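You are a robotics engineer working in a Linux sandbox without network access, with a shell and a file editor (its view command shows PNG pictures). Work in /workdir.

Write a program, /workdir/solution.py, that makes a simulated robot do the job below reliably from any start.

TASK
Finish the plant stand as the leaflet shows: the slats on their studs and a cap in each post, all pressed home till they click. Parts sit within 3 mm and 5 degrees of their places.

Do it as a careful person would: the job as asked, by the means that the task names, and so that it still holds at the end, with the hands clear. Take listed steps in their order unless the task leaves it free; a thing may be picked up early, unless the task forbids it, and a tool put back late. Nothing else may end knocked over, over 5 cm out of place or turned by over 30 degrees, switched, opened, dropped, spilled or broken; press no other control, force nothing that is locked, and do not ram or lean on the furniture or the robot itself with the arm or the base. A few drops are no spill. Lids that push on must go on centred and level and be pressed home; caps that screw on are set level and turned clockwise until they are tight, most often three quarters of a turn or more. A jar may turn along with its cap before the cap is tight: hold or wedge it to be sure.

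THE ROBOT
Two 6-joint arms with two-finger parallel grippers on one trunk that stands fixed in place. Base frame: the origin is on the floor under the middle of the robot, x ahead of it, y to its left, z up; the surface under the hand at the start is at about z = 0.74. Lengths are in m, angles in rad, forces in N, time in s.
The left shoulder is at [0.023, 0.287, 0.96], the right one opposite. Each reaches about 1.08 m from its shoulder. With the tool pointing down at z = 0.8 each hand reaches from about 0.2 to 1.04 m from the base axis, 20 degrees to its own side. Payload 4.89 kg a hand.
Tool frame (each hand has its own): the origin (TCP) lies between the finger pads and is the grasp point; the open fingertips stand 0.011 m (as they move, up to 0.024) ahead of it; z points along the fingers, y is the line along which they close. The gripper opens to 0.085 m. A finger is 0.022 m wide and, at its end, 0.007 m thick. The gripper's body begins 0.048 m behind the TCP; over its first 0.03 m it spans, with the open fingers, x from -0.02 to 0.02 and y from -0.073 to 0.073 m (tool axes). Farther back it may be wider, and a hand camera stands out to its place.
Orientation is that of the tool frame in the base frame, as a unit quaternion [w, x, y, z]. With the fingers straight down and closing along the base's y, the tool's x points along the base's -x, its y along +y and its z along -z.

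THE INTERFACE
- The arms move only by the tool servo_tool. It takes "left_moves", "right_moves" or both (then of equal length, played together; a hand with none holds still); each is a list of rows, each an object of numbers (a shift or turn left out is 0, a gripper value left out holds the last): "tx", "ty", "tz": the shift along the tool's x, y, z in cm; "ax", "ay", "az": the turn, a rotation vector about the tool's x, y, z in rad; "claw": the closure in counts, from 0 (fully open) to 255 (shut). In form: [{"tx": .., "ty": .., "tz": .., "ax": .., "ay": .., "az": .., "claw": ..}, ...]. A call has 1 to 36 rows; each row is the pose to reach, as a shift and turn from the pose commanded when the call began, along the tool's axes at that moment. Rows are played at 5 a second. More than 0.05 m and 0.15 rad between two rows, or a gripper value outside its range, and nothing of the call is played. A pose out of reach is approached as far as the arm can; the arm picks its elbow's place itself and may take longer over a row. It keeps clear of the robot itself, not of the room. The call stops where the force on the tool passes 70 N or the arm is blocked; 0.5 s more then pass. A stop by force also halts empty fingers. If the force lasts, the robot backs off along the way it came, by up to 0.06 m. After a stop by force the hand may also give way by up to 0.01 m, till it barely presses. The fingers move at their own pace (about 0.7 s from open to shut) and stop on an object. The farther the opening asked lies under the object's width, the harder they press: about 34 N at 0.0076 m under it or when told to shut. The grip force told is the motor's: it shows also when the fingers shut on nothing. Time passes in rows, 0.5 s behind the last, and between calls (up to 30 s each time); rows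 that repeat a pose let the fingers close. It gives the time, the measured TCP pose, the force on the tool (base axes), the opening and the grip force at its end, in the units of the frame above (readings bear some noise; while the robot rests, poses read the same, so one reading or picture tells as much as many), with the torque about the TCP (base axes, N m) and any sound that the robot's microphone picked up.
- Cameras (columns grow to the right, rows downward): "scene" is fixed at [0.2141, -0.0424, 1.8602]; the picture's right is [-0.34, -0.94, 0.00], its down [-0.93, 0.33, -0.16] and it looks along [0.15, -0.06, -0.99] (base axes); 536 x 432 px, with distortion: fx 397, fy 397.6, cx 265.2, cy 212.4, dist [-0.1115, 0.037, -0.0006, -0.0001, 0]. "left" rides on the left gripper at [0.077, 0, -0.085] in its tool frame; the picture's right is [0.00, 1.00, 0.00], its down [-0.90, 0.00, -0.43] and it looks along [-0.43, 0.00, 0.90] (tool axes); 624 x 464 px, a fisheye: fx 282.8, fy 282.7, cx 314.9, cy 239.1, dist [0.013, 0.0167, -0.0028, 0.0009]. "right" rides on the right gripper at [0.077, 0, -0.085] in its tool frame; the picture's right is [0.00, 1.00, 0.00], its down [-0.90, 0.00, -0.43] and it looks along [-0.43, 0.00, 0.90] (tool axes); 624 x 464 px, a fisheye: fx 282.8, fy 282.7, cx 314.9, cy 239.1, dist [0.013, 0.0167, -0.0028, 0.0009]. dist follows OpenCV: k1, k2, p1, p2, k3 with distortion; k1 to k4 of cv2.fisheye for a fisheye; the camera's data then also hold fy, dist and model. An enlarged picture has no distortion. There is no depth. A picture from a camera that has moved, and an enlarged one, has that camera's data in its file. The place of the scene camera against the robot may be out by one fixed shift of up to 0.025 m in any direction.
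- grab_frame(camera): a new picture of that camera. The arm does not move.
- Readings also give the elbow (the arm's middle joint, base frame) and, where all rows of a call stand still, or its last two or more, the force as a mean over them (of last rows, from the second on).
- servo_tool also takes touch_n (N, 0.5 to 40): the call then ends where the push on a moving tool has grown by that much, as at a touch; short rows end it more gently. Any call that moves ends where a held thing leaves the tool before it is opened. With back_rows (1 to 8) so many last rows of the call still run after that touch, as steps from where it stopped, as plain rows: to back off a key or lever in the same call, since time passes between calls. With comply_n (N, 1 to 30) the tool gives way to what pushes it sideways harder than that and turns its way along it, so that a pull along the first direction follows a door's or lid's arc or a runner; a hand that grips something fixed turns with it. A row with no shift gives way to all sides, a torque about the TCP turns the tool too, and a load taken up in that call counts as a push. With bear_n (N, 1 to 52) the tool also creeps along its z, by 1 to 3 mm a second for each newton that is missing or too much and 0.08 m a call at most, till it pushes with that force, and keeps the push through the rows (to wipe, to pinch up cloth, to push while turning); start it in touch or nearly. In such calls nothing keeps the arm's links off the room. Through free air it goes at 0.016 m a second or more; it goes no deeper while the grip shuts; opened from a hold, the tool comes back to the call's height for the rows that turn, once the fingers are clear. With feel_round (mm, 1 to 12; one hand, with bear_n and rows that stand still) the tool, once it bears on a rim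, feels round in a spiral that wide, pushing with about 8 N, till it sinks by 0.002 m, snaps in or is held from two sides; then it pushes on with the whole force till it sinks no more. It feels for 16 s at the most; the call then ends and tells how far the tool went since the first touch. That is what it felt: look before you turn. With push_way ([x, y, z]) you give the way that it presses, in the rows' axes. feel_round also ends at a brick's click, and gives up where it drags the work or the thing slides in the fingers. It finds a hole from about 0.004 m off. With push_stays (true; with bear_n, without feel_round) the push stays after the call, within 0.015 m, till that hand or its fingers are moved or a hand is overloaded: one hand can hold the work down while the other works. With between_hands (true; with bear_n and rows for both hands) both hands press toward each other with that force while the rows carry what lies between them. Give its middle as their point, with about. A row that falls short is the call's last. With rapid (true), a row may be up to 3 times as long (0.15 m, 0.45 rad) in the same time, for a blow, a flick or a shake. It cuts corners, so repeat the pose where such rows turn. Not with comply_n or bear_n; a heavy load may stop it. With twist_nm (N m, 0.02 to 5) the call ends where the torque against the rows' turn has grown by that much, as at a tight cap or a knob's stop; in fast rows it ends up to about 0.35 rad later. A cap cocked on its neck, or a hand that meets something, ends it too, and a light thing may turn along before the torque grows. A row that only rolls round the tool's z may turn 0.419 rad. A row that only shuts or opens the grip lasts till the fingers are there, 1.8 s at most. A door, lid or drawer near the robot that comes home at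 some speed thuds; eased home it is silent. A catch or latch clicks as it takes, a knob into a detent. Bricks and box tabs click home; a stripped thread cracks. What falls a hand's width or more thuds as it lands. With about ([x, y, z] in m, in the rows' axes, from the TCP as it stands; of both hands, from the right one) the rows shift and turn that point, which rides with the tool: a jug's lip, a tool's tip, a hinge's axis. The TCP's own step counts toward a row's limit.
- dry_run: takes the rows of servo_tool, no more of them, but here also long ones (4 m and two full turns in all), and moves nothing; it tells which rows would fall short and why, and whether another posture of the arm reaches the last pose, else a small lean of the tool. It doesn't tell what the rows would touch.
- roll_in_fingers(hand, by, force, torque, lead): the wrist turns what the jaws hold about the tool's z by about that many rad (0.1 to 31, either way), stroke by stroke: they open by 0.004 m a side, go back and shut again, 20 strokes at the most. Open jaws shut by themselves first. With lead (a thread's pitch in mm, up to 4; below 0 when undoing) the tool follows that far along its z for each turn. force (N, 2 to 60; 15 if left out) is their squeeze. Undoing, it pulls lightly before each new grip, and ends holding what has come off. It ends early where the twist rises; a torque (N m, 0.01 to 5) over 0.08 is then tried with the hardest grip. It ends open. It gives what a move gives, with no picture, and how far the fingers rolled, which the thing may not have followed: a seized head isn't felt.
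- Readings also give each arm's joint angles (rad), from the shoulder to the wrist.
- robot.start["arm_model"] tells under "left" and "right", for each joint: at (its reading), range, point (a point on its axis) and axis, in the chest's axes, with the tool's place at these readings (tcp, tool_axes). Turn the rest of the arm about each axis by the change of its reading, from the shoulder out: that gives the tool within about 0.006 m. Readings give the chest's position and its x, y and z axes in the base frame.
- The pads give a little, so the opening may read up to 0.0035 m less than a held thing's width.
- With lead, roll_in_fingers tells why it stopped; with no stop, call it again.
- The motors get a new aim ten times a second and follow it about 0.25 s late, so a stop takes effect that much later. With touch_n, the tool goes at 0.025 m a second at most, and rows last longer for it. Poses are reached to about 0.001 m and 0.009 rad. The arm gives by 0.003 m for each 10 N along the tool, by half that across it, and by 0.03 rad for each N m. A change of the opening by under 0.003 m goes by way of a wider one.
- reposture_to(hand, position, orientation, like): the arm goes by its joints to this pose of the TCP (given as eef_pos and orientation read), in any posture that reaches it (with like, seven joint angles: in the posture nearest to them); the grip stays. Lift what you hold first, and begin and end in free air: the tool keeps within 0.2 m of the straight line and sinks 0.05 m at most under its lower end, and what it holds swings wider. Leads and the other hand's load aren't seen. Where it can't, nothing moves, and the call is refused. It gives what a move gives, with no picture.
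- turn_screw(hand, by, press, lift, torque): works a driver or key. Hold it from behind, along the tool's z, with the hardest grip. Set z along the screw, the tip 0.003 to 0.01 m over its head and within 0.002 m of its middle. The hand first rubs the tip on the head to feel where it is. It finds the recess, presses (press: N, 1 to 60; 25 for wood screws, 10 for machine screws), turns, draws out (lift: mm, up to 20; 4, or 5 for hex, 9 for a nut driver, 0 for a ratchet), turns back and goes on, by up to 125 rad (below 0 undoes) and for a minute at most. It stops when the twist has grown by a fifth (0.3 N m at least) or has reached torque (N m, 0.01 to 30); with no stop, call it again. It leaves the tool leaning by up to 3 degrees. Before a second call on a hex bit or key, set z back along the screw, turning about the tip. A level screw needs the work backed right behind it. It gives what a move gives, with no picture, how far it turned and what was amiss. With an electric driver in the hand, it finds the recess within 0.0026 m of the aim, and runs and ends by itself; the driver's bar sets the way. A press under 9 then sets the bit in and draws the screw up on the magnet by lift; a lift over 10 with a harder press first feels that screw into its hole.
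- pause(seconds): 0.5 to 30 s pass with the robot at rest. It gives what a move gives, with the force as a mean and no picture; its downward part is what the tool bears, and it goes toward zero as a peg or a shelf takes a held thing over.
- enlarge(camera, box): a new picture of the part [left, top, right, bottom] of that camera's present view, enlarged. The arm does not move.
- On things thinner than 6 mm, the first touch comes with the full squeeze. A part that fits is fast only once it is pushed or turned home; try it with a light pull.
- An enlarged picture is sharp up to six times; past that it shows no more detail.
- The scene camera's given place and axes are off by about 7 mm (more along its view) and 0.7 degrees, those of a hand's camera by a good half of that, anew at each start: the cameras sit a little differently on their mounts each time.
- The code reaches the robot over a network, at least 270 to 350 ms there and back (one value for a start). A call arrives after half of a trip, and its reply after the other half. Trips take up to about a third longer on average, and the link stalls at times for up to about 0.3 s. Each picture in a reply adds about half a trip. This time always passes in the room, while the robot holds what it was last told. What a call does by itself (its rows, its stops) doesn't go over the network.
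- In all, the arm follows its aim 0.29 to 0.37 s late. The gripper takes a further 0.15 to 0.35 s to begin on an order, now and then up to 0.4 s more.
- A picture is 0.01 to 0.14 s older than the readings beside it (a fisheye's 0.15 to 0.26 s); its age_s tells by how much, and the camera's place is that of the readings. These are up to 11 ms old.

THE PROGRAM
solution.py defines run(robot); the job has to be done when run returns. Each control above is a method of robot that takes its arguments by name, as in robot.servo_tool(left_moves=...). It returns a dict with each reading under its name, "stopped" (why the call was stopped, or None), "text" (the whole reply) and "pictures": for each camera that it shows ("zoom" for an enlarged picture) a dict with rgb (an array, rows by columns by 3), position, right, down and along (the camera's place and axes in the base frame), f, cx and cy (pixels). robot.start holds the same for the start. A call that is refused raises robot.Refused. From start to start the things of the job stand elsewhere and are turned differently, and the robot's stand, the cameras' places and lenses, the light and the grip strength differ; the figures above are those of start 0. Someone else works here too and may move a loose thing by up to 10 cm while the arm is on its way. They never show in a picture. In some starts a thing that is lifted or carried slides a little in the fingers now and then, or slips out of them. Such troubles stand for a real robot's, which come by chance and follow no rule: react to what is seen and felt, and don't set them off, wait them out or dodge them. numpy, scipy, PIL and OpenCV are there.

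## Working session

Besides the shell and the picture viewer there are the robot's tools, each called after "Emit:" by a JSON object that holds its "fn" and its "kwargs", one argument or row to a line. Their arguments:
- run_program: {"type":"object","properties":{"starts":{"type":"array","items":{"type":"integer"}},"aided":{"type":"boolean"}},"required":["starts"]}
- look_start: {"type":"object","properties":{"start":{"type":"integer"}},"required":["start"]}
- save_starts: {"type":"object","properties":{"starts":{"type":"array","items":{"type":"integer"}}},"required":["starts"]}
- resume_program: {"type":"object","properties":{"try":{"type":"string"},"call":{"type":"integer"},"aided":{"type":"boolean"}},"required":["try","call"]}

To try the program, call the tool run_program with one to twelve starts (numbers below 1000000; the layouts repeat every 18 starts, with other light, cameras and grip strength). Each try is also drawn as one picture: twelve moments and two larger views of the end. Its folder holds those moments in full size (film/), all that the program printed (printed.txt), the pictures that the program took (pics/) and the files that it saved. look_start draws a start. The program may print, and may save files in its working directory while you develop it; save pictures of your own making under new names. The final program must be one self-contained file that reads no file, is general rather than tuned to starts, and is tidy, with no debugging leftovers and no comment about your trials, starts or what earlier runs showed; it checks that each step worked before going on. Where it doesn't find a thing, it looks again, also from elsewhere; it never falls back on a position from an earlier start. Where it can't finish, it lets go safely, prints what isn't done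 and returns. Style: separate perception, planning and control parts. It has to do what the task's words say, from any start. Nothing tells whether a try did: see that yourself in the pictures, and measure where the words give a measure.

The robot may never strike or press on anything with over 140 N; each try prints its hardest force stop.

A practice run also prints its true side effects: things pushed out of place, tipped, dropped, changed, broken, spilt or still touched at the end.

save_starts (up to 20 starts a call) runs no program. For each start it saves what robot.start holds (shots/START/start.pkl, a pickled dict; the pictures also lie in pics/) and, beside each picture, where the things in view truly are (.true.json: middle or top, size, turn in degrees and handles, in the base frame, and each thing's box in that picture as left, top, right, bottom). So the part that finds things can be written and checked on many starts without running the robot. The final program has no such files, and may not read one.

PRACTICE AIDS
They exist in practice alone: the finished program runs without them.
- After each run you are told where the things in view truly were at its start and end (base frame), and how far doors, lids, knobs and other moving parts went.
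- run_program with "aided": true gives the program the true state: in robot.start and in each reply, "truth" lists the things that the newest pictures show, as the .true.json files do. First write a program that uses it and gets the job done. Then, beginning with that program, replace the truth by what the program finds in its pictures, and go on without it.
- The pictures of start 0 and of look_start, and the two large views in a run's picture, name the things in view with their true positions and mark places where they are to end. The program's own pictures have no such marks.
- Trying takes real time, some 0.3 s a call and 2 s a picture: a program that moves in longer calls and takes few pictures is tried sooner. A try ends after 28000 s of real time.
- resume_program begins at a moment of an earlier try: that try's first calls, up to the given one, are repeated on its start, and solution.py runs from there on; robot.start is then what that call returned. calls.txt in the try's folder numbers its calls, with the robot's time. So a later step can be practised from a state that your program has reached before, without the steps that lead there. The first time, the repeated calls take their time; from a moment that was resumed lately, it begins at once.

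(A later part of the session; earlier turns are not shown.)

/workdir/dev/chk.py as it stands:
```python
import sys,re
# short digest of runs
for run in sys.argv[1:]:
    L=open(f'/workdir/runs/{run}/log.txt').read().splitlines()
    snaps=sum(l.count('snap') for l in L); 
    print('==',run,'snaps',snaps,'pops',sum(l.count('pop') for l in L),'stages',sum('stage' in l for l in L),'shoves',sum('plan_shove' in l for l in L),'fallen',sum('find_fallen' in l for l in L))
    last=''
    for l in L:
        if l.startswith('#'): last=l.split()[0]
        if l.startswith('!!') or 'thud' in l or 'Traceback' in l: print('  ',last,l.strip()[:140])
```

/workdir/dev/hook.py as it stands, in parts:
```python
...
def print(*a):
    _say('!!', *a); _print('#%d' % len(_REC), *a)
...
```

Emit:
{"fn": "run_program", "kwargs": {
  "starts": [74,75,76,77,78]
}}

```text
start 74: the program ran to its end; ended at 1214 s after 500 calls; force stops 0; side effects: none; picture: runs/026_start74/film.png
truly, at the start (base frame, m): wooden slat middle [0.54, 0.235, 0.757], turned -90.0 degrees; wooden slat middle [0.59, 0.3, 0.757], turned -96.0 degrees; wooden slat middle [0.54, 0.365, 0.757], turned -90.0 degrees; wooden slat middle [0.54, -0.255, 0.757], turned -90.0 degrees; wooden slat middle [0.54, -0.32, 0.757], turned -90.0 degrees; wooden slat middle [0.54, -0.385, 0.757], turned -90.0 degrees; square tube cap middle [0.574, 0.433, 0.751], turned 89.0 degrees; square tube cap middle [0.352, 0.319, 0.761], turned -70.0 degrees; square tube cap middle [0.371, 0.428, 0.752], turned 9.0 degrees; square tube cap middle [0.31, -0.122, 0.752], turned 92.0 degrees; square tube cap middle [0.57, -0.459, 0.751], turned -107.0 degrees; square tube cap middle [0.621, -0.435, 0.751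], turned -151.0 degrees; stand frame middle [0.53, -0.01, 0.823], turned -90.0 degrees; red tape gun middle [0.514, 0.564, 0.769], turned 10.0 degrees; stand parts board middle [0.505, -0.01, 0.745], turned -90.0 degrees; stand leaflet middle [0.826, -0.05, 0.873], turned -81.0 degrees
truly, at the end (base frame, m): wooden slat middle [0.53, 0.028, 0.823], turned -90.0 degrees; wooden slat middle [0.53, 0.075, 0.823], turned -90.0 degrees; wooden slat middle [0.53, 0.122, 0.823], turned -90.0 degrees; wooden slat middle [0.53, -0.048, 0.883], turned -90.0 degrees; wooden slat middle [0.53, -0.095, 0.883], turned -90.0 degrees; wooden slat middle [0.53, -0.142, 0.883], turned -90.0 degrees; square tube cap middle [0.435, -0.18, 0.895], turned 89.0 degrees; square tube cap middle [0.435, 0.16, 0.835], turned -90.0 degrees; square tube cap middle [0.625, 0.16, 0.835], turned -90.0 degrees; square tube cap middle [0.625, -0.01, 0.895], turned 180.0 degrees; square tube cap middle [0.625, -0.18, 0.895], turned -90.0 degrees; square tube cap middle [0.435, -0.01, 0.895], turned -90.0 degrees; red tape gun middle [0.514, 0.564, 0.769], turned 10.0 degrees
truly, parts that move: fittings carton right bottom flap turns from 90 (shut) to 0 (open) degrees: -0 at the start, -0 to -0 on the way, -0 at the end; fittings carton back top flap turns from 90 (shut) to 0 (open) degrees: 0 at the start, 0 to 0 on the way, 0 at the end; fittings carton back wall turns from 90 (shut) to 0 (open) degrees: 178 at the start, 178 to 178 on the way, 178 at the end; fittings carton right wall turns from 90 (shut) to 0 (open) degrees: 2 at the start, 2 to 2 on the way, 2 at the end; fittings carton back bottom flap turns from 90 (shut) to 0 (open) degrees: 0 at the start, 0 to 0 on the way, 0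 at the end
#197 high slat 3: the slat has left the fingers
#251 cap 1: the cap was not gripped as planned or does not come free
#425 cap 5: the cap has left the fingers
#500 All slats and caps have clicked home.
calls 500

start 75: the program ran to its end; ended at 1163 s after 499 calls; force stops 0; side effects: none; picture: runs/026_start75/film.png
truly, at the start (base frame, m): wooden slat middle [0.64, 0.335, 0.757], turned -90.0 degrees; wooden slat middle [0.64, 0.4, 0.757], turned -90.0 degrees; wooden slat middle [0.69, 0.52, 0.754], turned -76.0 degrees; wooden slat middle [0.64, -0.155, 0.757], turned -90.0 degrees; wooden slat middle [0.64, -0.22, 0.757], turned -90.0 degrees; wooden slat middle [0.64, -0.285, 0.757], turned -90.0 degrees; square tube cap middle [0.411, -0.008, 0.752], turned 72.0 degrees; square tube cap middle [0.546, 0.488, 0.761], turned -76.0 degrees; square tube cap middle [0.467, 0.204, 0.761], turned 132.0 degrees; square tube cap middle [0.706, -0.346, 0.751], turned 175.0 degrees; square tube cap middle [0.504, -0.223, 0.761], turned -90.0 degrees; square tube cap middle [0.418, -0.322, 0.752], turned 6.0 degrees; stand frame middle [0.63, 0.09, 0.823], turned -90.0 degrees; stand parts board middle [0.605, 0.09, 0.745], turned -90.0 degrees
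truly, at the end (base frame, m): wooden slat middle [0.63, 0.128, 0.823], turned -90.0 degrees; wooden slat middle [0.63, 0.175, 0.823], turned -90.0 degrees; wooden slat middle [0.63, 0.222, 0.823], turned -90.0 degrees; wooden slat middle [0.63, 0.052, 0.883], turned -90.0 degrees; wooden slat middle [0.63, 0.005, 0.883], turned -90.0 degrees; wooden slat middle [0.63, -0.042, 0.883], turned -90.0 degrees; square tube cap middle [0.535, 0.09, 0.895], turned -90.0 degrees; square tube cap middle [0.725, 0.26, 0.835], turned -90.0 degrees; square tube cap middle [0.535, 0.26, 0.835], turned 180.0 degrees; square tube cap middle [0.725, -0.08, 0.895], turned -180.0 degrees; square tube cap middle [0.725, 0.09, 0.895], turned -90.0 degrees; square tube cap middle [0.535, -0.08, 0.895], turned 180.0 degrees
truly, parts that move: fittings carton right bottom flap turns from 90 (shut) to 0 (open) degrees: -0 at the start, -0 to -0 on the way, -0 at the end; fittings carton right wall turns from 90 (shut) to 0 (open) degrees: 2 at the start, 2 to 2 on the way, 2 at the end; fittings carton back bottom flap turns from 90 (shut) to 0 (open) degrees: 0 at the start, 0 to 0 on the way, 0 at the end; fittings carton right top flap turns from 90 (shut) to 0 (open) degrees: -0 at the start, -0 to -0 on the way, -0 at the end; fittings carton back top flap turns from 90 (shut) to 0 (open) degrees: 0 at the start, 0 to 0 on the way, 0 at the end; fittings carton back wall turns from 90 (shut) to 0 (open) degrees: 178 at the start, 178 to 178 on the way, 178 at the end
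#499 All slats and caps have clicked home.
calls 499

start 76: the program ran to its end; ended at 1030 s after 433 calls; force stops 0; side effects: none; picture: runs/026_start76/film.png
truly, at the start (base frame, m): wooden slat middle [0.49, 0.235, 0.757], turned -90.0 degrees; wooden slat middle [0.49, 0.3, 0.757], turned -90.0 degrees; wooden slat middle [0.49, 0.365, 0.757], turned -90.0 degrees; wooden slat middle [0.321, -0.129, 0.757], turned 13.0 degrees; wooden slat middle [0.49, -0.32, 0.757], turned -90.0 degrees; wooden slat middle [0.49, -0.385, 0.757], turned -90.0 degrees; square tube cap middle [0.463, 0.411, 0.751], turned -1.0 degrees; square tube cap middle [0.333, 0.422, 0.752], turned -22.0 degrees; square tube cap middle [0.268, 0.268, 0.751], turned 2.0 degrees; square tube cap middle [0.298, 0.02, 0.761], turned -179.0 degrees; square tube cap middle [0.508, -0.449, 0.752], turned 112.0 degrees; square tube cap middle [0.414, -0.44, 0.751], turned 41.0 degrees; stand frame middle [0.48, -0.01, 0.823], turned -90.0 degrees; stand parts board middle [0.455, -0.01, 0.745], turned -90.0 degrees; stand leaflet middle [0.797, -0.004, 0.873], turned -99.0 degrees; red tape gun middle [0.464, 0.564, 0.769], turned 10.0 degrees
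truly, at the end (base frame, m): wooden slat middle [0.48, 0.028, 0.823], turned -90.0 degrees; wooden slat middle [0.48, 0.075, 0.823], turned -90.0 degrees; wooden slat middle [0.48, 0.122, 0.823], turned -90.0 degrees; wooden slat middle [0.48, -0.048, 0.883], turned 90.0 degrees; wooden slat middle [0.48, -0.095, 0.883], turned -90.0 degrees; wooden slat middle [0.48, -0.142, 0.883], turned -90.0 degrees; square tube cap middle [0.575, 0.16, 0.835], turned 1.0 degrees; square tube cap middle [0.385, 0.16, 0.835], turned 179.0 degrees; square tube cap middle [0.385, -0.01, 0.895], turned -90.0 degrees; square tube cap middle [0.575, -0.01, 0.895], turned 179.0 degrees; square tube cap middle [0.575, -0.18, 0.895], turned -90.0 degrees; square tube cap middle [0.385, -0.18, 0.895], turned 90.0 degrees; red tape gun middle [0.464, 0.564, 0.769], turned 10.0 degrees
truly, parts that move: fittings carton back top flap turns from 90 (shut) to 0 (open) degrees: 0 at the start, 0 to 0 on the way, 0 at the end; fittings carton right wall turns from 90 (shut) to 0 (open) degrees: 2 at the start, 2 to 2 on the way, 2 at the end
#433 All slats and caps have clicked home.
calls 433

start 77: the program ran to its end; ended at 1521 s after 593 calls; force stops 0; side effects: none; picture: runs/026_start77/film.png
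truly, at the start (base frame, m): wooden slat middle [0.49, 0.235, 0.757], turned -90.0 degrees; wooden slat middle [0.49, 0.3, 0.757], turned -90.0 degrees; wooden slat middle [0.49, 0.365, 0.757], turned -90.0 degrees; wooden slat middle [0.49, -0.255, 0.757], turned -90.0 degrees; wooden slat middle [0.481, -0.36, 0.757], turned -75.0 degrees; wooden slat middle [0.471, -0.439, 0.747], turned 89.0 degrees; square tube cap middle [0.299, 0.11, 0.761], turned -76.0 degrees; square tube cap middle [0.326, 0.056, 0.761], turned -178.0 degrees; square tube cap middle [0.353, 0.23, 0.761], turned -118.0 degrees; square tube cap middle [0.266, -0.173, 0.752], turned 98.0 degrees; square tube cap middle [0.287, -0.47, 0.751], turned 74.0 degrees; square tube cap middle [0.261, -0.263, 0.752], turned -163.0 degrees; stand frame middle [0.48, -0.01, 0.823], turned -90.0 degrees; stand leaflet middle [0.774, -0.037, 0.873], turned -97.0 degrees; stand parts board middle [0.455, -0.01, 0.745], turned -90.0 degrees
truly, at the end (base frame, m): wooden slat middle [0.48, 0.028, 0.823], turned -90.0 degrees; wooden slat middle [0.48, 0.075, 0.823], turned -90.0 degrees; wooden slat middle [0.48, 0.122, 0.823], turned -90.0 degrees; wooden slat middle [0.48, -0.048, 0.883], turned -90.0 degrees; wooden slat middle [0.48, -0.095, 0.883], turned -90.0 degrees; wooden slat middle [0.48, -0.142, 0.883], turned 90.0 degrees; square tube cap middle [0.385, 0.16, 0.835], turned -90.0 degrees; square tube cap middle [0.575, -0.01, 0.895], turned -180.0 degrees; square tube cap middle [0.575, 0.16, 0.835], turned -90.0 degrees; square tube cap middle [0.385, -0.01, 0.895], turned 91.0 degrees; square tube cap middle [0.575, -0.18, 0.895], turned 180.0 degrees; square tube cap middle [0.385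, -0.18, 0.895], turned 90.0 degrees; red tape gun middle [0.464, 0.564, 0.769], turned 10.0 degrees
truly, parts that move: fittings carton back top flap turns from 90 (shut) to 0 (open) degrees: 0 at the start, 0 to 0 on the way, 0 at the end; fittings carton right wall turns from 90 (shut) to 0 (open) degrees: 2 at the start, 2 to 2 on the way, 2 at the end
#173 high slat 2: the slat has left the fingers
#378 cap 4: the cap has left the fingers
#593 All slats and caps have clicked home.
calls 593

start 78: the program ran to its end; ended at 1117 s after 444 calls; force stops 0; side effects: none; picture: runs/026_start78/film.png
truly, at the start (base frame, m): wooden slat middle [0.902, 0.067, 0.757], turned -135.0 degrees; wooden slat middle [0.948, 0.113, 0.757], turned -135.0 degrees; wooden slat middle [0.971, 0.285, 0.747], turned 45.0 degrees; wooden slat middle [0.555, -0.279, 0.757], turned -135.0 degrees; wooden slat middle [0.509, -0.325, 0.757], turned -135.0 degrees; wooden slat middle [0.37, -0.349, 0.754], turned 54.0 degrees; square tube cap middle [0.813, 0.31, 0.752], turned -84.0 degrees; square tube cap middle [0.984, 0.2, 0.761], turned 31.0 degrees; square tube cap middle [0.679, 0.082, 0.761], turned -109.0 degrees; square tube cap middle [0.438, -0.127, 0.761], turned 31.0 degrees; square tube cap middle [0.431, -0.195, 0.761], turned -162.0 degrees; square tube cap middle [0.595, -0.032, 0.761], turned -50.0 degrees; stand frame middle [0.721, -0.099, 0.823], turned -135.0 degrees; stand leaflet middle [0.856, -0.383, 0.873], turned -141.0 degrees; stand parts board middle [0.704, -0.081, 0.745], turned -135.0 degrees
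truly, at the end (base frame, m): wooden slat middle [0.748, -0.072, 0.823], turned -135.0 degrees; wooden slat middle [0.781, -0.039, 0.823], turned -135.0 degrees; wooden slat middle [0.814, -0.006, 0.823], turned 45.0 degrees; wooden slat middle [0.694, -0.126, 0.883], turned -135.0 degrees; wooden slat middle [0.661, -0.159, 0.883], turned -135.0 degrees; wooden slat middle [0.628, -0.192, 0.883], turned 45.0 degrees; square tube cap middle [0.774, 0.088, 0.835], turned 135.0 degrees; square tube cap middle [0.654, -0.032, 0.895], turned 45.0 degrees; square tube cap middle [0.534, -0.152, 0.895], turned -135.0 degrees; square tube cap middle [0.788, -0.166, 0.895], turned 45.0 degrees; square tube cap middle [0.668, -0.287, 0.895], turned -135.0 degrees; square tube cap middle [0.908, -0.046, 0.835], turned 43.0 degrees
truly, parts that move: fittings carton right bottom flap turns from 90 (shut) to 0 (open) degrees: -0 at the start, -0 to -0 on the way, -0 at the end; fittings carton right wall turns from 90 (shut) to 0 (open) degrees: 2 at the start, 2 to 2 on the way, 2 at the end; fittings carton back bottom flap turns from 90 (shut) to 0 (open) degrees: 0 at the start, 0 to 0 on the way, 0 at the end; fittings carton back wall turns from 90 (shut) to 0 (open) degrees: 178 at the start, 178 to 178 on the way, 178 at the end
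#226 cap 1: the cap is no longer where it was
#444 All slats and caps have clicked home.
calls 444
```

```bash
cd /workdir; ls; ls runs | tail -8; python3 dev/chk.py 026_start74 2>&1 | tail -80
```

```text
dev
pics
runs
shots
solution.py
src
start0
024_start72
024_start73
025_start73
026_start74
026_start75
026_start76
026_start77
026_start78
== 026_start74 snaps 12 pops 0 stages 2 shoves 0 fallen 0
   #196 #197 493.9 ['heard: thud', 'stopped in row 11 (right hand): the held thing left the tool; the commanded pose is now the measured one']
   #196 !! high slat 3: the slat has left the fingers
   #251 !! cap 1: the cap was not gripped as planned or does not come free
   #424 !! cap 5: the cap has left the fingers
   #497 !! All slats and caps have clicked home.
```

```bash
cd /workdir; cat dev/build.sh; wc -l src/*.py; diff -r src /tmp/src_v8 && echo same
```

```text
#!/bin/bash
cd /workdir
if [ "$1" = final ]; then cat src/p?.py > solution.py; else cat src/p?.py dev/hook.py $2 | sed "s/^_LIMIT = 9999/_LIMIT = ${1:-800}/" > solution.py; fi
python3 -c "import ast;ast.parse(open('solution.py').read())"; wc -l solution.py
   405 src/p1.py
   696 src/p2.py
   496 src/p3.py
   156 src/p4.py
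   467 src/p5.py
  2220 total
same
```

```bash
cd /workdir; for s in 75 76 77 78; do python3 dev/chk.py 026_start$s; done; grep -n "" runs/026_start74/log.txt | sed -n '/#23[0-9]/,/#27[0-9]/p' | cut -c1-260 | head -90
```

```text
== 026_start75 snaps 12 pops 0 stages 2 shoves 0 fallen 0
   #497 !! All slats and caps have clicked home.
== 026_start76 snaps 12 pops 0 stages 3 shoves 0 fallen 0
   #431 !! All slats and caps have clicked home.
== 026_start77 snaps 12 pops 0 stages 6 shoves 0 fallen 1
   #172 !! high slat 2: the slat has left the fingers
   #377 #378 956.5 ['heard: thud', 'stopped in row 13 (left hand): the held thing left the tool; the commanded pose is now the measured one']
   #377 !! cap 4: the cap has left the fingers
   #591 !! All slats and caps have clicked home.
== 026_start78 snaps 12 pops 0 stages 1 shoves 0 fallen 0
   #224 !! cap 1: the cap is no longer where it was
   #442 !! All slats and caps have clicked home.
168:#231 settle   off[ 0.9 -0.9  0.5 -2.1 -0.9  3.7] bias[ 0.8 -0.4 -0.9] 
169:#232 feel   F5 left0.4 off[-0.1 -0.4  0.3] f[-0.4 -0.4  0. ] 
170:#233 set_opening   34.5 -> 34.6 f[-1.1  0.2  0.1] 
171:#237 feel   F5 left-0.8 off[-0.6 -0.9 -0.7] f[-0.7 -0.1  0.1] 
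172:      #238 586.1 ['heard: snap']
173:#238 feel   F20 left17.5 off[ 0.3  0.1 17.5] f[-0.2  1.6  0.6] 
174:#244 measure_part    cap [574.2 433.8 757. ] ag0.81/0.00 n191 [574.1 433. ] z757.1 tilt0  
175:#244 measure_part    cap [574.2 433.8 757. ] ag0.81/0.00 n191 [574.1 433. ] z757.1 tilt0  
176:#244 measure_part    cap [696.4 587.6 767. ] ag0.48/0.00 n60 [702.8 576.5] z752.8 tilt77  
177:#244 measure_part    cap [592.4 535.8 767. ] ag0.31/0.00 n183 [596.2 544.3] z752.8 tilt77  
178:#244 measure_part    cap [506.3 531.9 767. ] ag0.24/0.00 n94 [502.3 541.6] z744.0 tilt180  
179:#244 update_parts 0 slats 7 caps 
180:#244 plan_transfer === cap 1 left seat lean0/0 open47 cost0.15 
181:#249 feel   F5 left0.3 off[ 0.1 -0.3  0.3] f[ 0.1  0.9 -0.5] 
182:#251 set_opening   47.0 -> 47.5 f[0.3 0.5 0.1] 
183:!! cap 1: the cap was not gripped as planned or does not come free
184:#257 measure_part    cap [700.7 142.9 762.8] ag0.25/0.00 n216 [704.2 140.5] z760.8 tilt82  
185:#260 measure_part    cap [700.7 142.9 762.8] ag0.09/0.00 n348 [699.5 142.8] z762.6 tilt92  
186:#263 measure_part    cap [700.7 142.9 762.8] ag0.09/0.00 n436 [700.2 143.3] z765.6 tilt91  
187:#263 measure_part    cap [700.7 142.9 762.8] ag0.09/0.00 n436 [700.2 143.3] z765.6 tilt91  
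188:#263 measure_part    cap [849.3   3.  767. ] ag0.25/0.00 n54 [851.1   1.6] z770.2 tilt14  
189:#263 measure_part    cap [711.4  69.2 767. ] ag0.20/0.00 n442 [715.7  74.3] z752.7 tilt77  
190:#263 measure_part    cap [857.5 105.  767. ] ag0.42/0.00 n60 [867.8 101.2] z754.0 tilt180  
191:#263 update_parts 0 slats 6 caps 
192:#269 measure_part    cap [369.8 434.4 752.8] ag0.85/0.00 n221 [370.4 434.2] z752.9 tilt77  
193:#269 measure_part    cap [369.8 434.4 752.8] ag0.85/0.00 n221 [370.4 434.2] z752.9 tilt77  
194:#269 measure_part    cap [354.1 321.8 767. ] ag0.96/0.00 n137 [352.  318.2] z767.0 tilt0  
195:#269 update_parts 0 slats 6 caps 
196:#269 plan_transfer === cap 1 left stage[607.2 269.5] lean35/42 open47 cost2.92 
197:#274 feel   F5 left0.6 off[-0.4 -0.5  1.1] f[ 0.2 -0.6 -0.4] 
```

```bash
cd /workdir; cat src/p4.py src/p5.py
```

```text
# =====================================================================================================
# Control
# =====================================================================================================

LONGEST_ROW, WIDEST_ROW = 0.047, 0.14
TOUCH, BEARING = 5.0, 4.0


class Setback(Exception):
    """A step has not worked."""


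class Link:
    """The calls to the robot, with its latest readings and all that it has heard."""

    def __init__(self, robot):
        self.robot, self.readings, self.sounds = robot, dict(robot.start), []

    def call(self, name, **arguments):
        try:
            reply = getattr(self.robot, name)(**arguments)
        except self.robot.Refused as refusal:
            raise Setback(f"the robot refused a call ({refusal})") from refusal
        self.readings.update(reply)
        self.sounds += [line for line in reply["text"].splitlines() if line.startswith("heard")]
        return reply

    def count(self, word):
        return sum(sound.count(word) for sound in self.sounds)


@dataclass
class Load:
    part: Part
    grip: np.ndarray     # the tool's pose in the part's axes
    width: float

    def boxes(self):
        return self.part.kind.shape.at(inverse(self.grip))


class Hand:
    """One arm with its gripper and camera."""

    def __init__(self, link, side):
        self.link, self.side = link, side
        start = link.robot.start
        self.arm = Arm(start["arm_model"][side], make_pose(np.array(start["chest axes"]).T, start["chest position"]))
        self.cast, self.mount_error, self.bias = colour_cast(start["pictures"][side]), np.zeros(6), np.zeros(3)
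        self.load = None
        self.first_view = self._view(start["pictures"][side])

    @property
    def pose(self):
        """The tool's pose, brought into line with the place that its camera reports."""
        w, *vector = self.link.readings[f"{self.side}_orientation"]
        return make_pose(Rotation.from_quat([*vector, w]).as_matrix(),
                         self.link.readings[f"{self.side}_eef_pos"] + self.bias)

    @property
    def opening(self):
        return self.link.readings[f"{self.side}_width"]

    def holds(self):
        return self.load is not None and -0.005 < self.opening - self.load.width < 0.003

    def gear(self, opening=None):
        """The boxes that ride on the tool, also while the fingers go to a new opening."""
        shape = hand_shape(self.opening, self.opening if opening is None else opening)
        return shape + self.load.boxes() if self.load else shape

    # ----- Moves

    def _play(self, poses, opening=None, **options):
        """Play one row for each pose; gives the reason if the call was stopped."""
        now, rows = self.pose, []
        for pose in poses:
            values = difference(now, pose) * (100, 100, 100, 1, 1, 1)
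            rows.append(dict(zip(("tx", "ty", "tz", "ax", "ay", "az"), values.tolist())))
            if opening is not None:
                rows[-1]["claw"] = round(255 * (1 - opening / FULL_OPENING))
        stopped = self.link.call("servo_tool", **{f"{self.side}_moves": rows}, **options)["stopped"]
        if self.load and not self.holds():
            raise Setback(f"the {self.load.part.kind.name} has left the fingers")
        return stopped

    def follow(self, path, opening=None):
        """Go through the poses, one a row, in calls that each start from the measured pose."""
        while path:
            stretch, path = path[:18], path[18:]
            rows = [row for before, after in itertools.pairwise([self.pose, *stretch, stretch[-1]])
                    for row in straight(before, after, LONGEST_ROW, WIDEST_ROW)]
            stopped = self._play(rows, opening)
            if stopped:
                raise Setback(f"the {self.side} arm was {stopped}")
            if distance(self.pose, stretch[-1]) > 0.03 or turn_between(self.pose, stretch[-1]) > 0.1:
                raise Setback(f"the {self.side} arm fell short of its way")

    def move(self, goal, step=0.015, opening=None):
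        self.follow(straight(self.pose, goal, step, 0.08), opening)

    def settle(self, goal, tolerance):
        """Correct the tool's pose until it reads the goal."""
        for _ in range(4):
            if distance(self.pose, goal) < tolerance and turn_between(self.pose, goal) < 10 * tolerance:
                return
            self.move(goal)
        if distance(self.pose, goal) > 0.003:
            raise Setback(f"the {self.side} arm does not get to its pose")

    def feel(self, goal, force=TOUCH, step=0.003):
        """Go slowly toward the goal until the tool pushes with this force; gives the way that is left."""
        way = goal[:3, 3] - self.pose[:3, 3]
        step = max(step, np.linalg.norm(way) / 34)
        self._play(straight(self.pose, goal, step, 0.02) + [goal], touch_n=force)
        return float((goal[:3, 3] - self.pose[:3, 3]) @ unit(way))

    def drag(self, travel):
        """Bear down on what is under the fingertips and draw it along."""
        start = self.pose
        path = [start] * 6 + straight(start, shift(*travel) @ start, 0.004, 1)
        for first in range(0, len(path), 30):
            self._play(path[first:first + 30], bear_n=BEARING, push_way=(-Z @ start[:3, :3]).tolist())

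    def set_opening(self, opening):
        for _ in range(2):
            self._play([self.pose] * 2, opening)
            if opening == 0 or abs(self.opening - opening) < 0.002:
                return

    def let_go(self, spare):
        width, self.load = self.opening, None
        self.set_opening(min(FULL_OPENING, width + spare))

    # ----- Pictures

    def _view(self, picture):
        blind = blind_spots(self.opening) + (self.load.boxes().grown(0.0015) if self.load else Boxes())
        return View(picture, self.mount_error, self.cast, blind.at(self.pose))

    def picture(self, around=None):
        """A new view: the whole picture, or an enlargement that takes in these points."""
        if around is None:
            picture = self.link.call("grab_frame", camera=self.side)["pictures"][self.side]
        else:
            lens, size = self.first_view, np.array(self.first_view.rgb.shape[1::-1])
            pixels = lens.project(transform(lens.pose @ inverse(self.pose @ CAMERA_MOUNT), around))
            pixels = np.clip(pixels[pixels[:, 0] > -999], 0, size)
            half = np.clip(np.ptp(pixels, axis=0).max() / 2 + 8, 45, 200)
            middle = np.clip((pixels.min(0) + pixels.max(0)) / 2, half, size - half)
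            box = [int(value) for value in (*middle - half, *middle + half)]
            picture = self.link.call("enlarge", camera=self.side, box=box)["pictures"]["zoom"]
        self.bias = self.bias + 0.5 * (View(picture).reported @ inverse(CAMERA_MOUNT) - self.pose)[:3, 3]
        return self._view(picture)


# =====================================================================================================
# The job
# =====================================================================================================

ATTEMPTS = 14
ROOMS = (0.014, 0.007, 0.002)
PUSH_IN = 16.0
PRESSES = (20.0, 30.0, 40.0)
SEARCH_STEPS = [(0, 0), (0, 0), (1.5, 0), (-1.5, 0), (0, 1.5), (0, -1.5), (3, 0), (-3, 0)]


def ring(centre, radius):
    return centre + radius * np.array([X, Y, -X, -Y])


class Job:
    def __init__(self, robot):
        self.link = Link(robot)
        self.hands = {side: Hand(self.link, side) for side in ("left", "right")}
        self.scene, self.active = None, self.hands["left"]
        self.fallen, self.not_found, self.stand_in_doubt, self.pops = [], set(), False, 0

    # ----- Getting about

    def other(self, hand):
        return self.hands["left" if hand.side == "right" else "right"]

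    def planner(self, hand, without=None, beside=None):
        """A planner for one hand, with the other one parked or else at the pose `beside`."""
        arm = self.other(hand).arm
        obstacles = self.scene.obstacles(without) + arm.shape(arm.parking if beside is None else beside)
        return Planner(hand.side, hand.arm, self.scene, obstacles)

    def park(self, hand):
        if distance(hand.pose, hand.arm.parking) > 0.02:
            self.go(hand, hand.arm.parking)

    def go(self, hand, goal, opening=None):
        planner = self.planner(hand, beside=self.other(hand).pose)
        paths = (planner.route(hand.pose, goal, hand.gear(opening), bool(hand.load), room) for room in ROOMS)
        path = next(filter(None, paths), None)
        if path is None:
            raise Setback(f"there is no free way for the {hand.side} hand")
        self.active = hand
        hand.follow(path, opening)

    def travel(self, hand, goal, opening=None):
        self.park(self.other(hand))
        self.go(hand, goal, opening)

    # ----- Looking

    def look(self, target, reach, radius=None, earlier=(), hand=None, vary_roll=False):
        """Take a picture of the target from a new place, with this hand or the one that suits best."""
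        options = []
        for one in [hand] if hand else self.hands.values():
            opening = None if one.load else FULL_OPENING
            places = self.planner(one).viewpoints(target, reach, one.gear(opening), one.pose, earlier, vary_roll)
            options += [(cost + 0.25 * (one is not self.active), one, pose, opening) for cost, pose in places]
        for _, one, pose, opening in sorted(options, key=lambda option: option[0])[:12]:
            if self.planner(one).route(one.pose, pose, one.gear(opening)):
                self.travel(one, pose, opening)
                return one.picture(None if radius is None else ring(target, radius))
        raise Setback("there is no place to look from")

    def look_around(self, target, reach, count=2, hand=None):
        views = []
        for _ in range(count):
            views.append(self.look(target, reach, earlier=views, hand=hand))
        return views

    def find_stand(self):
        """Find the stand in the first pictures, or else in more pictures from high above the bench."""
        views = [View(self.link.robot.start["pictures"]["scene"])] + [hand.first_view for hand in self.hands.values()]
        for x, y in (0.45, 0.3), (0.65, 0.3), (0.45, 0.45), (None, None):
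            stand, score = find_stand(views)
            if score > 0.45:
                self.scene = Scene(stand)
                return
            if x:
                for hand, way in zip(self.hands.values(), (1, -1)):
                    hand.move(shift(x, way * y, 1.15) @ FINGERS_DOWN, step=0.04)
                views = [hand.picture() for hand in self.hands.values()]
                views.append(View(self.link.call("grab_frame", camera="scene")["pictures"]["scene"]))
        raise Setback("the stand is not to be seen")

    def find_stand_again(self, hand):
        """Find the stand near where it was, with one hand's camera; gives the views."""
        scene = self.scene
        views = self.look_around(transform(scene.stand, 0.1 * Z), 0.36, hand=hand)
        for half, cell, yaws in (0.15, 0.005, np.arange(-45, 46, 3)), (0.015, 0.002, np.arange(-3, 3.1, 0.5)):
            stand, score = search_stand(views, scene.stand, half, cell, np.radians(yaws))
            if score < 0.35:
                raise Setback("the stand is not to be seen")
            scene.stand = stand
        return views

    def confirm_stand(self, hand, view, trusted):
        """Correct the stand's pose by a picture or, failing that, by enlargements of the posts in it."""
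        scene = self.scene
        if relocate_stand(scene, [view], trusted):
            return
        tops = transform(scene.stand, POST_TOPS[scene.open_posts()])
        tops = tops[view.contains(view.project(tops), border=15) & ~view.blind.crossed_by(view.origin, tops)]
        if not relocate_stand(scene, [view] + [hand.picture(ring(top, 0.03)) for top in tops], trusted):
            self.stand_in_doubt = True
            raise Setback("the stand's posts are not where they were")

    def settle_doubt(self):
        """Find the stand anew, and any part that has got into a seat by itself."""
        scene = self.scene
        views = self.find_stand_again(self.active)
        for post in scene.open_posts()[:3]:
            views += self.look_around(transform(scene.stand, POST_TOPS[post]), 0.2)
        relocate_stand(scene, views[2:])
        for seat in scene.empty_seats(CAP):
            seat.filled = has_dropped_in(scene, seat, views)
        self.stand_in_doubt = False

    def calibrate(self, hand):
        """Measure how the hand's camera sits on its mount, by the stand's posts; gives the views."""
        scene = self.scene
        for _ in range(3):
            views = self.find_stand_again(hand)
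            near = math.copysign(0.085, transform(inverse(scene.stand), hand.arm.shoulder)[1])
            for y, reach in (near, 0.2), (near, 0.28), (near, 0.2), (-near, 0.24), (0, 0.2):
                views.append(self.look(transform(scene.stand, (0, y, 0.125)), reach, 0.14, views, hand, vary_roll=True))
            for stray in 0.025, 0.006:
                found = [sight_posts(view, scene.stand, scene.open_posts(), stray=stray) for view in views]
                if sum(map(bool, found)) < 6:
                    break
                scene.stand, hand.mount_error, typical = calibrate(sum(found, []), scene.stand)
                for view in views:
                    view.pose = nudged(view.reported, hand.mount_error)
            else:
                if typical < 0.3:
                    return views
        raise Setback(f"the {hand.side} camera's pictures do not agree")

    def get_bearings(self):
        self.find_stand()
        scene, views = self.scene, []
        for hand in self.hands.values():
            views += self.calibrate(hand)
        scene.board = scene.stand
        for x, y in (-0.08, -0.33), (-0.17, 0), (-0.08, 0.33):
            views += self.look_around(transform(scene.board, (x, y, 0)), 0.32)
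        scene.board = find_board(views, scene.stand)
        scene.bench_limits, scene.leaflet = find_bench_limits(views, scene.board), find_leaflet(views, scene)
        update_parts(scene, views, scene.board[:3, 3], 0.3, 0.6)

    def verify(self, parts):
        """Inspect parts that have only been seen from afar, where other things can look like one."""
        for part in parts:
            if part in self.scene.parts:
                with contextlib.suppress(Setback):
                    self.inspect(part)

    def search_near(self, kind, place, thorough):
        """Look around a place for a missing part; tells whether one has been found."""
        scene, target = self.scene, np.array([*place[:2], self.scene.board[2, 3] + 0.04])
        missing, known = scene.missing(kind), scene.loose_parts(kind)
        views = self.look_around(target, 0.3, count=4 if thorough else 2)
        update_parts(scene, views, target, 0.25, 0.25)
        self.verify([part for part in scene.loose_parts(kind) if part not in known])
< truncated lines 324-327 >
...scene, kind, views, target))
        return scene.missing(kind) < missing

    def search(self, kind):
        """Go over the whole work place for a missing part, first briefly and then from all sides."""
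        scene, missing = self.scene, self.scene.missing(kind)
        self.verify([part for part in scene.loose_parts(kind) if part.agreement == 0])
        places = [(x, y, 0) for x, way in ((-0.12, 1), (0.14, -1)) for y in way * np.array([0.42, 0.14, -0.14, -0.42])]
        for thorough, place in itertools.product((False, True), places):
            if scene.missing(kind) < missing:
                return
            with contextlib.suppress(Setback):
                self.search_near(kind, transform(scene.board, place), thorough)
        if scene.missing(kind) >= missing:
            self.not_found.add(kind)

    def inspect(self, part):
        """Measure a part and what lies around it from close by; tells whether it was where it was thought."""
        scene, target, views = self.scene, part.boxes().centres.mean(0), []
        reach, radius = (0.24, 0.15) if part.kind is SLAT else (0.19, 0.11)
        for count in range(1, 5):
            views.append(self.look(target, reach, radius, views))
            if count > 1 and measure_part(scene, part, views).agreement > CONVINCING:
                break
        part.agreement = 0
        update_parts(scene, views, target, 0.2, 0.2)
        return part.agreement > 0 and np.linalg.norm(part.pose[:3, 3] - target) < 0.03

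    # ----- Handling a part

    def pick(self, hand, plan):
        part, grasp, scene = plan.part, plan.grasp, self.scene
        self.travel(hand, approach_to(part.pose @ grasp.tool), plan.opening)
        view = hand.picture(None if part.kind is SLAT else ring(part.pose[:3, 3], 0.035))
        fit = fit_part(part.kind, part.pose, [view], [0.003, 0.003, 0.0001, 0.001, 0.001, 0.03],
                       scene.surroundings(part.kind, part), spans=(0.002, 0.0012, 0.0012), axes=np.eye(3))
        if fit.edges >= FEWEST_EDGES:
            if fit.agreement < 0.35 or distance(fit.pose, part.pose) > 0.004:
                raise Setback(f"the {part.kind.name} is no longer where it was")
            part.pose = fit.pose
        tool = part.pose @ grasp.tool
        hand.settle(approach_to(tool), 0.001)
        if hand.feel(tool, step=0.004) > 0.0025:
            raise Setback(f"the fingers met something on their way to the {part.kind.name}")
        if grasp.shallow:
            hand.feel(backed(tool, -0.003), force=3, step=0.001)
        hand.set_opening(0)
        off = difference(tool, hand.pose)
        hand.load = Load(part, grasp.tool @ shift(off[0], 0, off[2]) @ turn(Y, off[4]), grasp.width)
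        if hand.holds() and not (part.kind is SLAT and self.is_held_elsewhere(hand)):
            scene.parts.remove(part)
            if hand.feel(plan.way_out @ hand.pose, force=8, step=0.005) < 0.005:
                return
            hand.feel(tool)
            scene.add(part)
        hand.load = None
        hand.set_opening(plan.opening)
        raise Setback(f"the {part.kind.name} was not gripped as planned or does not come free")

    def is_held_elsewhere(self, hand):
        """Whether a picture shows the fingers at another place along the slat than the one planned."""
        planned = hand.pose @ inverse(hand.load.grip)
        fit = measure_held(SLAT, planned, hand.pose, hand.picture(), hand.opening)
        return fit.ring_agreement > PLAUSIBLE and distance(fit.pose, planned) > 0.015

    def shove(self, part, plan):
        """Slide a part along with the shut fingertips, too gently to shift the stand."""
        hand, way = self.hands[plan.side], unit(plan.travel)
        self.travel(hand, approach_to(plan.start), opening=0)
        hand.set_opening(0)
        hand.settle(approach_to(plan.start), 0.001)
        if hand.feel(plan.start, force=3, step=0.004) > 0.003:
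            raise Setback(f"the fingers met something on their way to the {part.kind.name}")
        if plan.from_behind:
            hand.feel(shift(*plan.travel) @ plan.start, force=3.5, step=0.004)
        elif hand.feel(shift(z=-0.007) @ plan.start, force=2, step=0.002) > 0.002:
            hand.drag(plan.travel)
        else:
            raise Setback(f"the {part.kind.name} is not under the fingertips")
        part.pose = shift(*way * ((hand.pose - plan.start)[:3, 3] @ way - plan.from_behind * RUN_UP)) @ part.pose
        hand.move(shift(*-0.004 * way if plan.from_behind else 0.004 * Z) @ hand.pose)
        hand.move(approach_to(hand.pose), step=0.008)

    def put_down(self, hand, goal):
        load = hand.load
        self.travel(hand, shift(z=LIFT) @ goal @ load.grip)
        hand.settle(shift(z=LIFT) @ goal @ load.grip, 0.001)
        hand.feel(shift(z=-0.002) @ goal @ load.grip, force=3, step=0.002)
        if steps := lowering(load.part.kind, hand.pose @ inverse(load.grip), load.grip):
            hand.follow([tool for _, tool in steps])
            load.grip = inverse(steps[-1][0]) @ hand.pose
        self.release(hand)

    def release(self, hand):
        load = hand.load
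        load.part.pose = hand.pose @ inverse(load.grip)
        self.scene.add(load.part)
        hand.let_go(3 * RELEASE)
        hand.move(backed(hand.pose, LIFT), step=0.005)

    def aim(self, hand, seat, goal):
        """Hold the part over its seat and measure both in one picture; gives the part's pose at home."""
        scene, load = self.scene, hand.load

        def home():
            return min(seat.kind.alike(scene.stand @ seat.place), key=lambda pose: turn_between(pose, goal))

        for _ in range(4):
            overhead = entry_and_overhead(seat.kind, home(), load.grip, scene.stand)[1]
            self.travel(hand, overhead)
            both = load.boxes().at(hand.pose).grown(0.006) + seat.kind.shape.at(home()).grown(0.008)
            view = hand.picture(None if seat.kind is SLAT else both.corners().reshape(-1, 3))
            fit = measure_held(seat.kind, hand.pose @ inverse(load.grip), hand.pose, view, hand.opening)
            if fit.agreement > 0.45:
                load.grip = inverse(fit.pose) @ hand.pose
            self.confirm_stand(hand, view, trusted=0.0025 if seat.kind is SLAT else 0.012)
            if distance(entry_and_overhead(seat.kind, home(), load.grip, scene.stand)[1], overhead) < 0.012:
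                return home()
        raise Setback(f"the seat of {seat.name} cannot be made out")

    def insert(self, hand, seat, goal):
        """Lower the held part onto its studs or push it into its post, and let go."""
        load, kind = hand.load, seat.kind
        for step in SEARCH_STEPS:
            goal = self.aim(hand, seat, goal)
            above = self.planner(hand).way_in(kind, shift(z=0.003) @ goal, load.grip, load.width, True, math.inf)
            if above is None or abs(load.grip[0, 3]) > 0.055:
                raise Setback(f"the {kind.name} cannot be set in as it is held")
            aimed = shift(*hand.pose[:3, :2] @ step / 1000 * (1, 1, 0)) @ goal
            entry = entry_and_overhead(kind, aimed, load.grip, self.scene.stand)[0]
            hand.move(shift(z=0.006) @ entry, step=0.01)
            hand.settle(shift(z=0.003) @ entry, 0.0007 if kind is SLAT else 0.0004)
            snaps, tool = self.link.count("snap"), shift(z=kind.let_go_at) @ aimed @ load.grip
            short = hand.feel(tool, step=0.002)
            if kind is CAP and short < 0.007 and self.link.count("snap") == snaps:
                hand.feel(shift(z=-short - 0.006) @ hand.pose, force=PUSH_IN, step=0.0015)
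                short = hand.pose[2, 3] - tool[2, 3]
            seat.clicked = self.link.count("snap") > snaps
            if seat.clicked or short < 0.5 * (kind.engagement - kind.let_go_at):
                hand.let_go(RELEASE)
                seat.filled = True
                hand.move(shift(z=0.016) @ backed(hand.pose, 0.008), step=0.005)
                return
            overlong = short + kind.let_go_at - kind.engagement
            if 0.0015 < overlong < 0.008:
                load.grip = inverse(goal) @ shift(z=overlong) @ goal @ load.grip
            hand.move(shift(z=max(0.005, 0.005 - overlong)) @ hand.pose, step=0.004)
        raise Setback(f"{seat.name} does not go in")

    def press(self, seat):
        """Press a part home with the shut fingertips, harder until it has clicked, and check its height by touch."""
        top = transform(self.scene.stand @ seat.place, seat.kind.top * Z)
        for hand in self.active, self.other(self.active):
            pose = self.planner(hand).pressing(top, hand.pose)
            if pose is not None:
                break
        else:
            raise Setback(f"{seat.name} cannot be reached to press it")
        self.travel(hand, shift(z=0.02) @ pose, opening=0)
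        hand.set_opening(0)
        hand.settle(shift(z=0.02) @ pose, 0.001)
        snaps = self.link.count("snap")
        height = 0.003 + hand.feel(shift(z=0.003) @ pose, step=0.004)
        for force in PRESSES if height < seat.kind.engagement - 0.003 else ():
            hand.feel(shift(z=pose[2, 3] - hand.pose[2, 3] - 0.008 - force / 2000) @ hand.pose, force, step=0.002)
            height = hand.pose[2, 3] - pose[2, 3]
            seat.clicked |= self.link.count("snap") > snaps
            if seat.clicked or height < -0.004:
                break
        hand.move(shift(z=0.02) @ pose, step=0.008)
        if abs(height) > 0.003:
            seat.filled = seat.clicked = False
            self.fallen.append((seat.kind, top))
            raise Setback(f"{seat.name} stands {1000 * height:.0f} mm off its height")
        seat.pressed = True

    # ----- After a setback

    def recover(self):
        """Get the hand off whatever it is near, and empty."""
        hand = self.active
        for _ in range(3):
            if hand.load and not hand.holds():
                self.fallen.append((hand.load.part.kind, hand.pose[:3, 3]))
                hand.load = None
            try:
                if self.planner(hand).gap(hand.pose, hand.gear()) < 0.012:
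                    hand.move(shift(z=0.008) @ backed(hand.pose, 0.025), step=0.006)
                if hand.load:
                    self.set_aside(hand)
                return
            except Setback as setback:
                print(setback)
        if hand.load:
            hand.feel(shift(z=min(self.scene.supports()) - hand.pose[2, 3]) @ hand.pose, force=3)
            self.release(hand)

    def set_aside(self, hand):
        load, planner = hand.load, self.planner(hand)
        ways = [way for way in ways_to_lay(load.part.kind) if lean(way[0] @ load.grip) < STEEPEST_LEAN]
        for (tilt, settled, _), rise in itertools.product(ways, (0, 0.006, 0.015)):
            for place in itertools.chain(*free_places(self.scene, load.part, tilt, settled, hand.pose)):
                goal = shift(z=rise) @ place
                above = planner.way_in(load.part.kind, goal, load.grip, load.width, False)
                if above is not None and planner.route(hand.pose, above, hand.gear()):
                    return self.put_down(hand, goal)
        raise Setback(f"there is no place to lay the {load.part.kind.name} down")

    def find_what_fell(self):
        """Look for each part that has fallen, which is then the first to be taken up."""
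        while self.fallen:
            kind, place = self.fallen.pop()
            known = list(self.scene.parts)
            if not self.search_near(kind, place, thorough=True):
                self.search(kind)
            for part in self.scene.parts:
                part.failures -= part not in known

    # ----- The steps of the leaflet

    def advance(self, seat):
        """Bring one part a move nearer to the seat."""
        scene = self.scene
        at_hand = any(part.agreement > 0 and part.failures < 3 for part in scene.loose_parts(seat.kind))
        if not at_hand and scene.missing(seat.kind) > 0 and seat.kind not in self.not_found:
            self.search(seat.kind)
        for part in [] if seat.filled else parts_for(scene, seat)[:1]:
            part.failures += 1
            if not self.inspect(part):
                return
            planners = [self.planner(hand, without=part) for hand in self.hands.values()]
            plan = plan_transfer(planners, part, seat)
            if plan is None:
                shove = plan_shove(planners, part)
                if shove is None:
                    raise Setback(f"there is no way to take that {part.kind.name}")
                return self.shove(part, shove)
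            hand = self.hands[plan.side]
            self.pick(hand, plan)
            if plan.seat:
                self.insert(hand, seat, plan.goal)
            else:
                self.put_down(hand, plan.goal)
                part.failures = -1

    def next_seat(self):
        """The first seat that is not done. After a pop has been heard, all are pressed again once they are clear."""
        scene = self.scene
        if self.link.count("pop") > self.pops and not self.fallen and not any(map(scene.lies_on_stand, scene.parts)):
            self.pops = self.link.count("pop")
            for seat in scene.seats:
                seat.pressed = False
        return next((seat for seat in scene.seats if not seat.pressed), None)

    def finish(self):
        self.get_bearings()
        while seat := self.next_seat():
            if seat.attempts >= ATTEMPTS + 4 * seat.filled:
                raise Setback(f"{seat.name} cannot be done")
            seat.attempts += 1
            try:
                if self.stand_in_doubt:
                    self.settle_doubt()
                self.find_what_fell()
                if seat.filled:
                    self.press(seat)
                else:
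                    self.advance(seat)
            except Setback as setback:
                print(f"{seat.name}: {setback}")
                self.recover()

    def withdraw(self):
        for hand in self.active, self.other(self.active):
            try:
                self.park(hand)
            except Setback as setback:
                print(setback)

    def report(self):
        seats = self.scene.seats if self.scene else leaflet_seats()
        faults = {"Not mounted": [seat for seat in seats if not seat.filled],
                  "Mounted, but not pressed home": [seat for seat in seats if seat.filled and not seat.pressed],
                  "Pressed, but not heard to click": [seat for seat in seats if seat.pressed and not seat.clicked]}
        lines = [f"{fault}: {', '.join(seat.name for seat in which)}" for fault, which in faults.items() if which]
        print("\n".join(lines) or "All slats and caps have clicked home.")


def run(robot):
    job = Job(robot)
    try:
        job.finish()
    except Setback as setback:
        print(f"The job stops: {setback}")
    if job.scene:
        job.withdraw()
    job.report()
```

```bash
cd /workdir; sed -n '244,258p' runs/026_start74/calls.txt | cut -c1-250; cat dev/pp.py | head -30; ls runs/026_start74/pics | sed -n '60,100p' | tr '\n' ' '
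```

```text
244 601.9 s enlarge
245 608.1 s servo_tool
246 608.4 s enlarge
247 610.0 s servo_tool
248 611.4 s servo_tool
249 615.2 s servo_tool
250 617.1 s servo_tool
251 619.3 s servo_tool
252 621.6 s servo_tool
253 626.9 s servo_tool
254 629.2 s servo_tool
255 629.6 s enlarge
256 633.1 s servo_tool
257 633.5 s enlarge
258 639.2 s servo_tool
from lib import *
# list the pictures of a run with call numbers and tool poses
run=sys.argv[1]; a,b=int(sys.argv[2]),int(sys.argv[3])
calls=[l.split() for l in open(f'/workdir/runs/{run}/calls.txt')]
pc=[int(c[0]) for c in calls if c[3] in('grab_frame','enlarge')]
out=[]
for n,f in zip(pc,run_pics(run)[3:]):
    if a<=n<=b:
        t=View(load_pic(f)).reported@inverse(CAMERA_MOUNT); out.append(f)
        print(n,os.path.basename(f),t[:3,3].round(3),'z',t[:3,2].round(2),'y',t[:3,1].round(2))
if len(sys.argv)>4:
    k=int(sys.argv[4]); w=1860//k; ims=[Image.open(f) for f in out]; ims=[i.resize((w,w*i.height//i.width)) for i in ims]
    W=Image.new('RGB',(w*k,max(i.height for i in ims)*((len(ims)+k-1)//k)))
    for j,i in enumerate(ims): W.paste(i,((j%k)*w,(j//k)*max(i.height for i in ims)))
    W.save('/tmp/a.png')
113_zoom.png 117_left.json 117_left.png 120_left.json 120_left.png 124_left.json 124_left.png 140_zoom.json 140_zoom.png 143_zoom.json 143_zoom.png 145_left.json 145_left.png 148_left.json 148_left.png 152_left.json 152_left.png 167_zoom.json 167_zoom.png 169_zoom.json 169_zoom.png 173_right.json 173_right.png 177_right.json 177_right.png 180_right.json 180_right.png 193_zoom.json 193_zoom.png 197_zoom.json 197_zoom.png 199_right.json 199_right.png 202_right.json 202_right.png 206_right.json 206_right.png 222_zoom.json 222_zoom.png 225_zoom.json 225_zoom.png 
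```

```bash
cd /workdir; python3 dev/pp.py 026_start74 240 262 3; python3 - <<'E'
import pickle
r=pickle.load(open('/workdir/runs/026_start74/rec.pkl','rb'))
print(type(r),len(r))
x=r[249]
print(type(x))
for i in range(246,253):
    x=r[i]
    try:
        print(i,[ (k,v) for k,v in (x[-1] if isinstance(x,(list,tuple)) else x).items() if k in('left_eef_pos','left_width','left_finger_force','stopped','left_contact_force')])
    except Exception as e: print(e, str(x)[:300])
E
```

```text
242 282_zoom.png [0.607 0.412 0.848] z [-0.    0.22 -0.98] y [0.   0.98 0.22]
244 284_zoom.png [0.605 0.42  0.846] z [-0.15 -0.16 -0.98] y [ 0.85  0.49 -0.21]
246 287_zoom.png [0.574 0.434 0.829] z [-0.  0. -1.] y [ 1.   -0.02 -0.  ]
255 296_zoom.png [0.714 0.103 0.86 ] z [ 0.16  0.15 -0.98] y [0.49 0.85 0.21]
257 298_zoom.png [0.73  0.164 0.858] z [ 0.   -0.43 -0.9 ] y [ 0.5   0.78 -0.37]
260 302_zoom.png [0.715 0.094 0.911] z [-0.15  0.15 -0.98] y [ 0.85 -0.48 -0.21]
<class 'tuple'> 3Traceback (most recent call last):
  File "<stdin>", line 4, in <module>
IndexError: tuple index out of range
```

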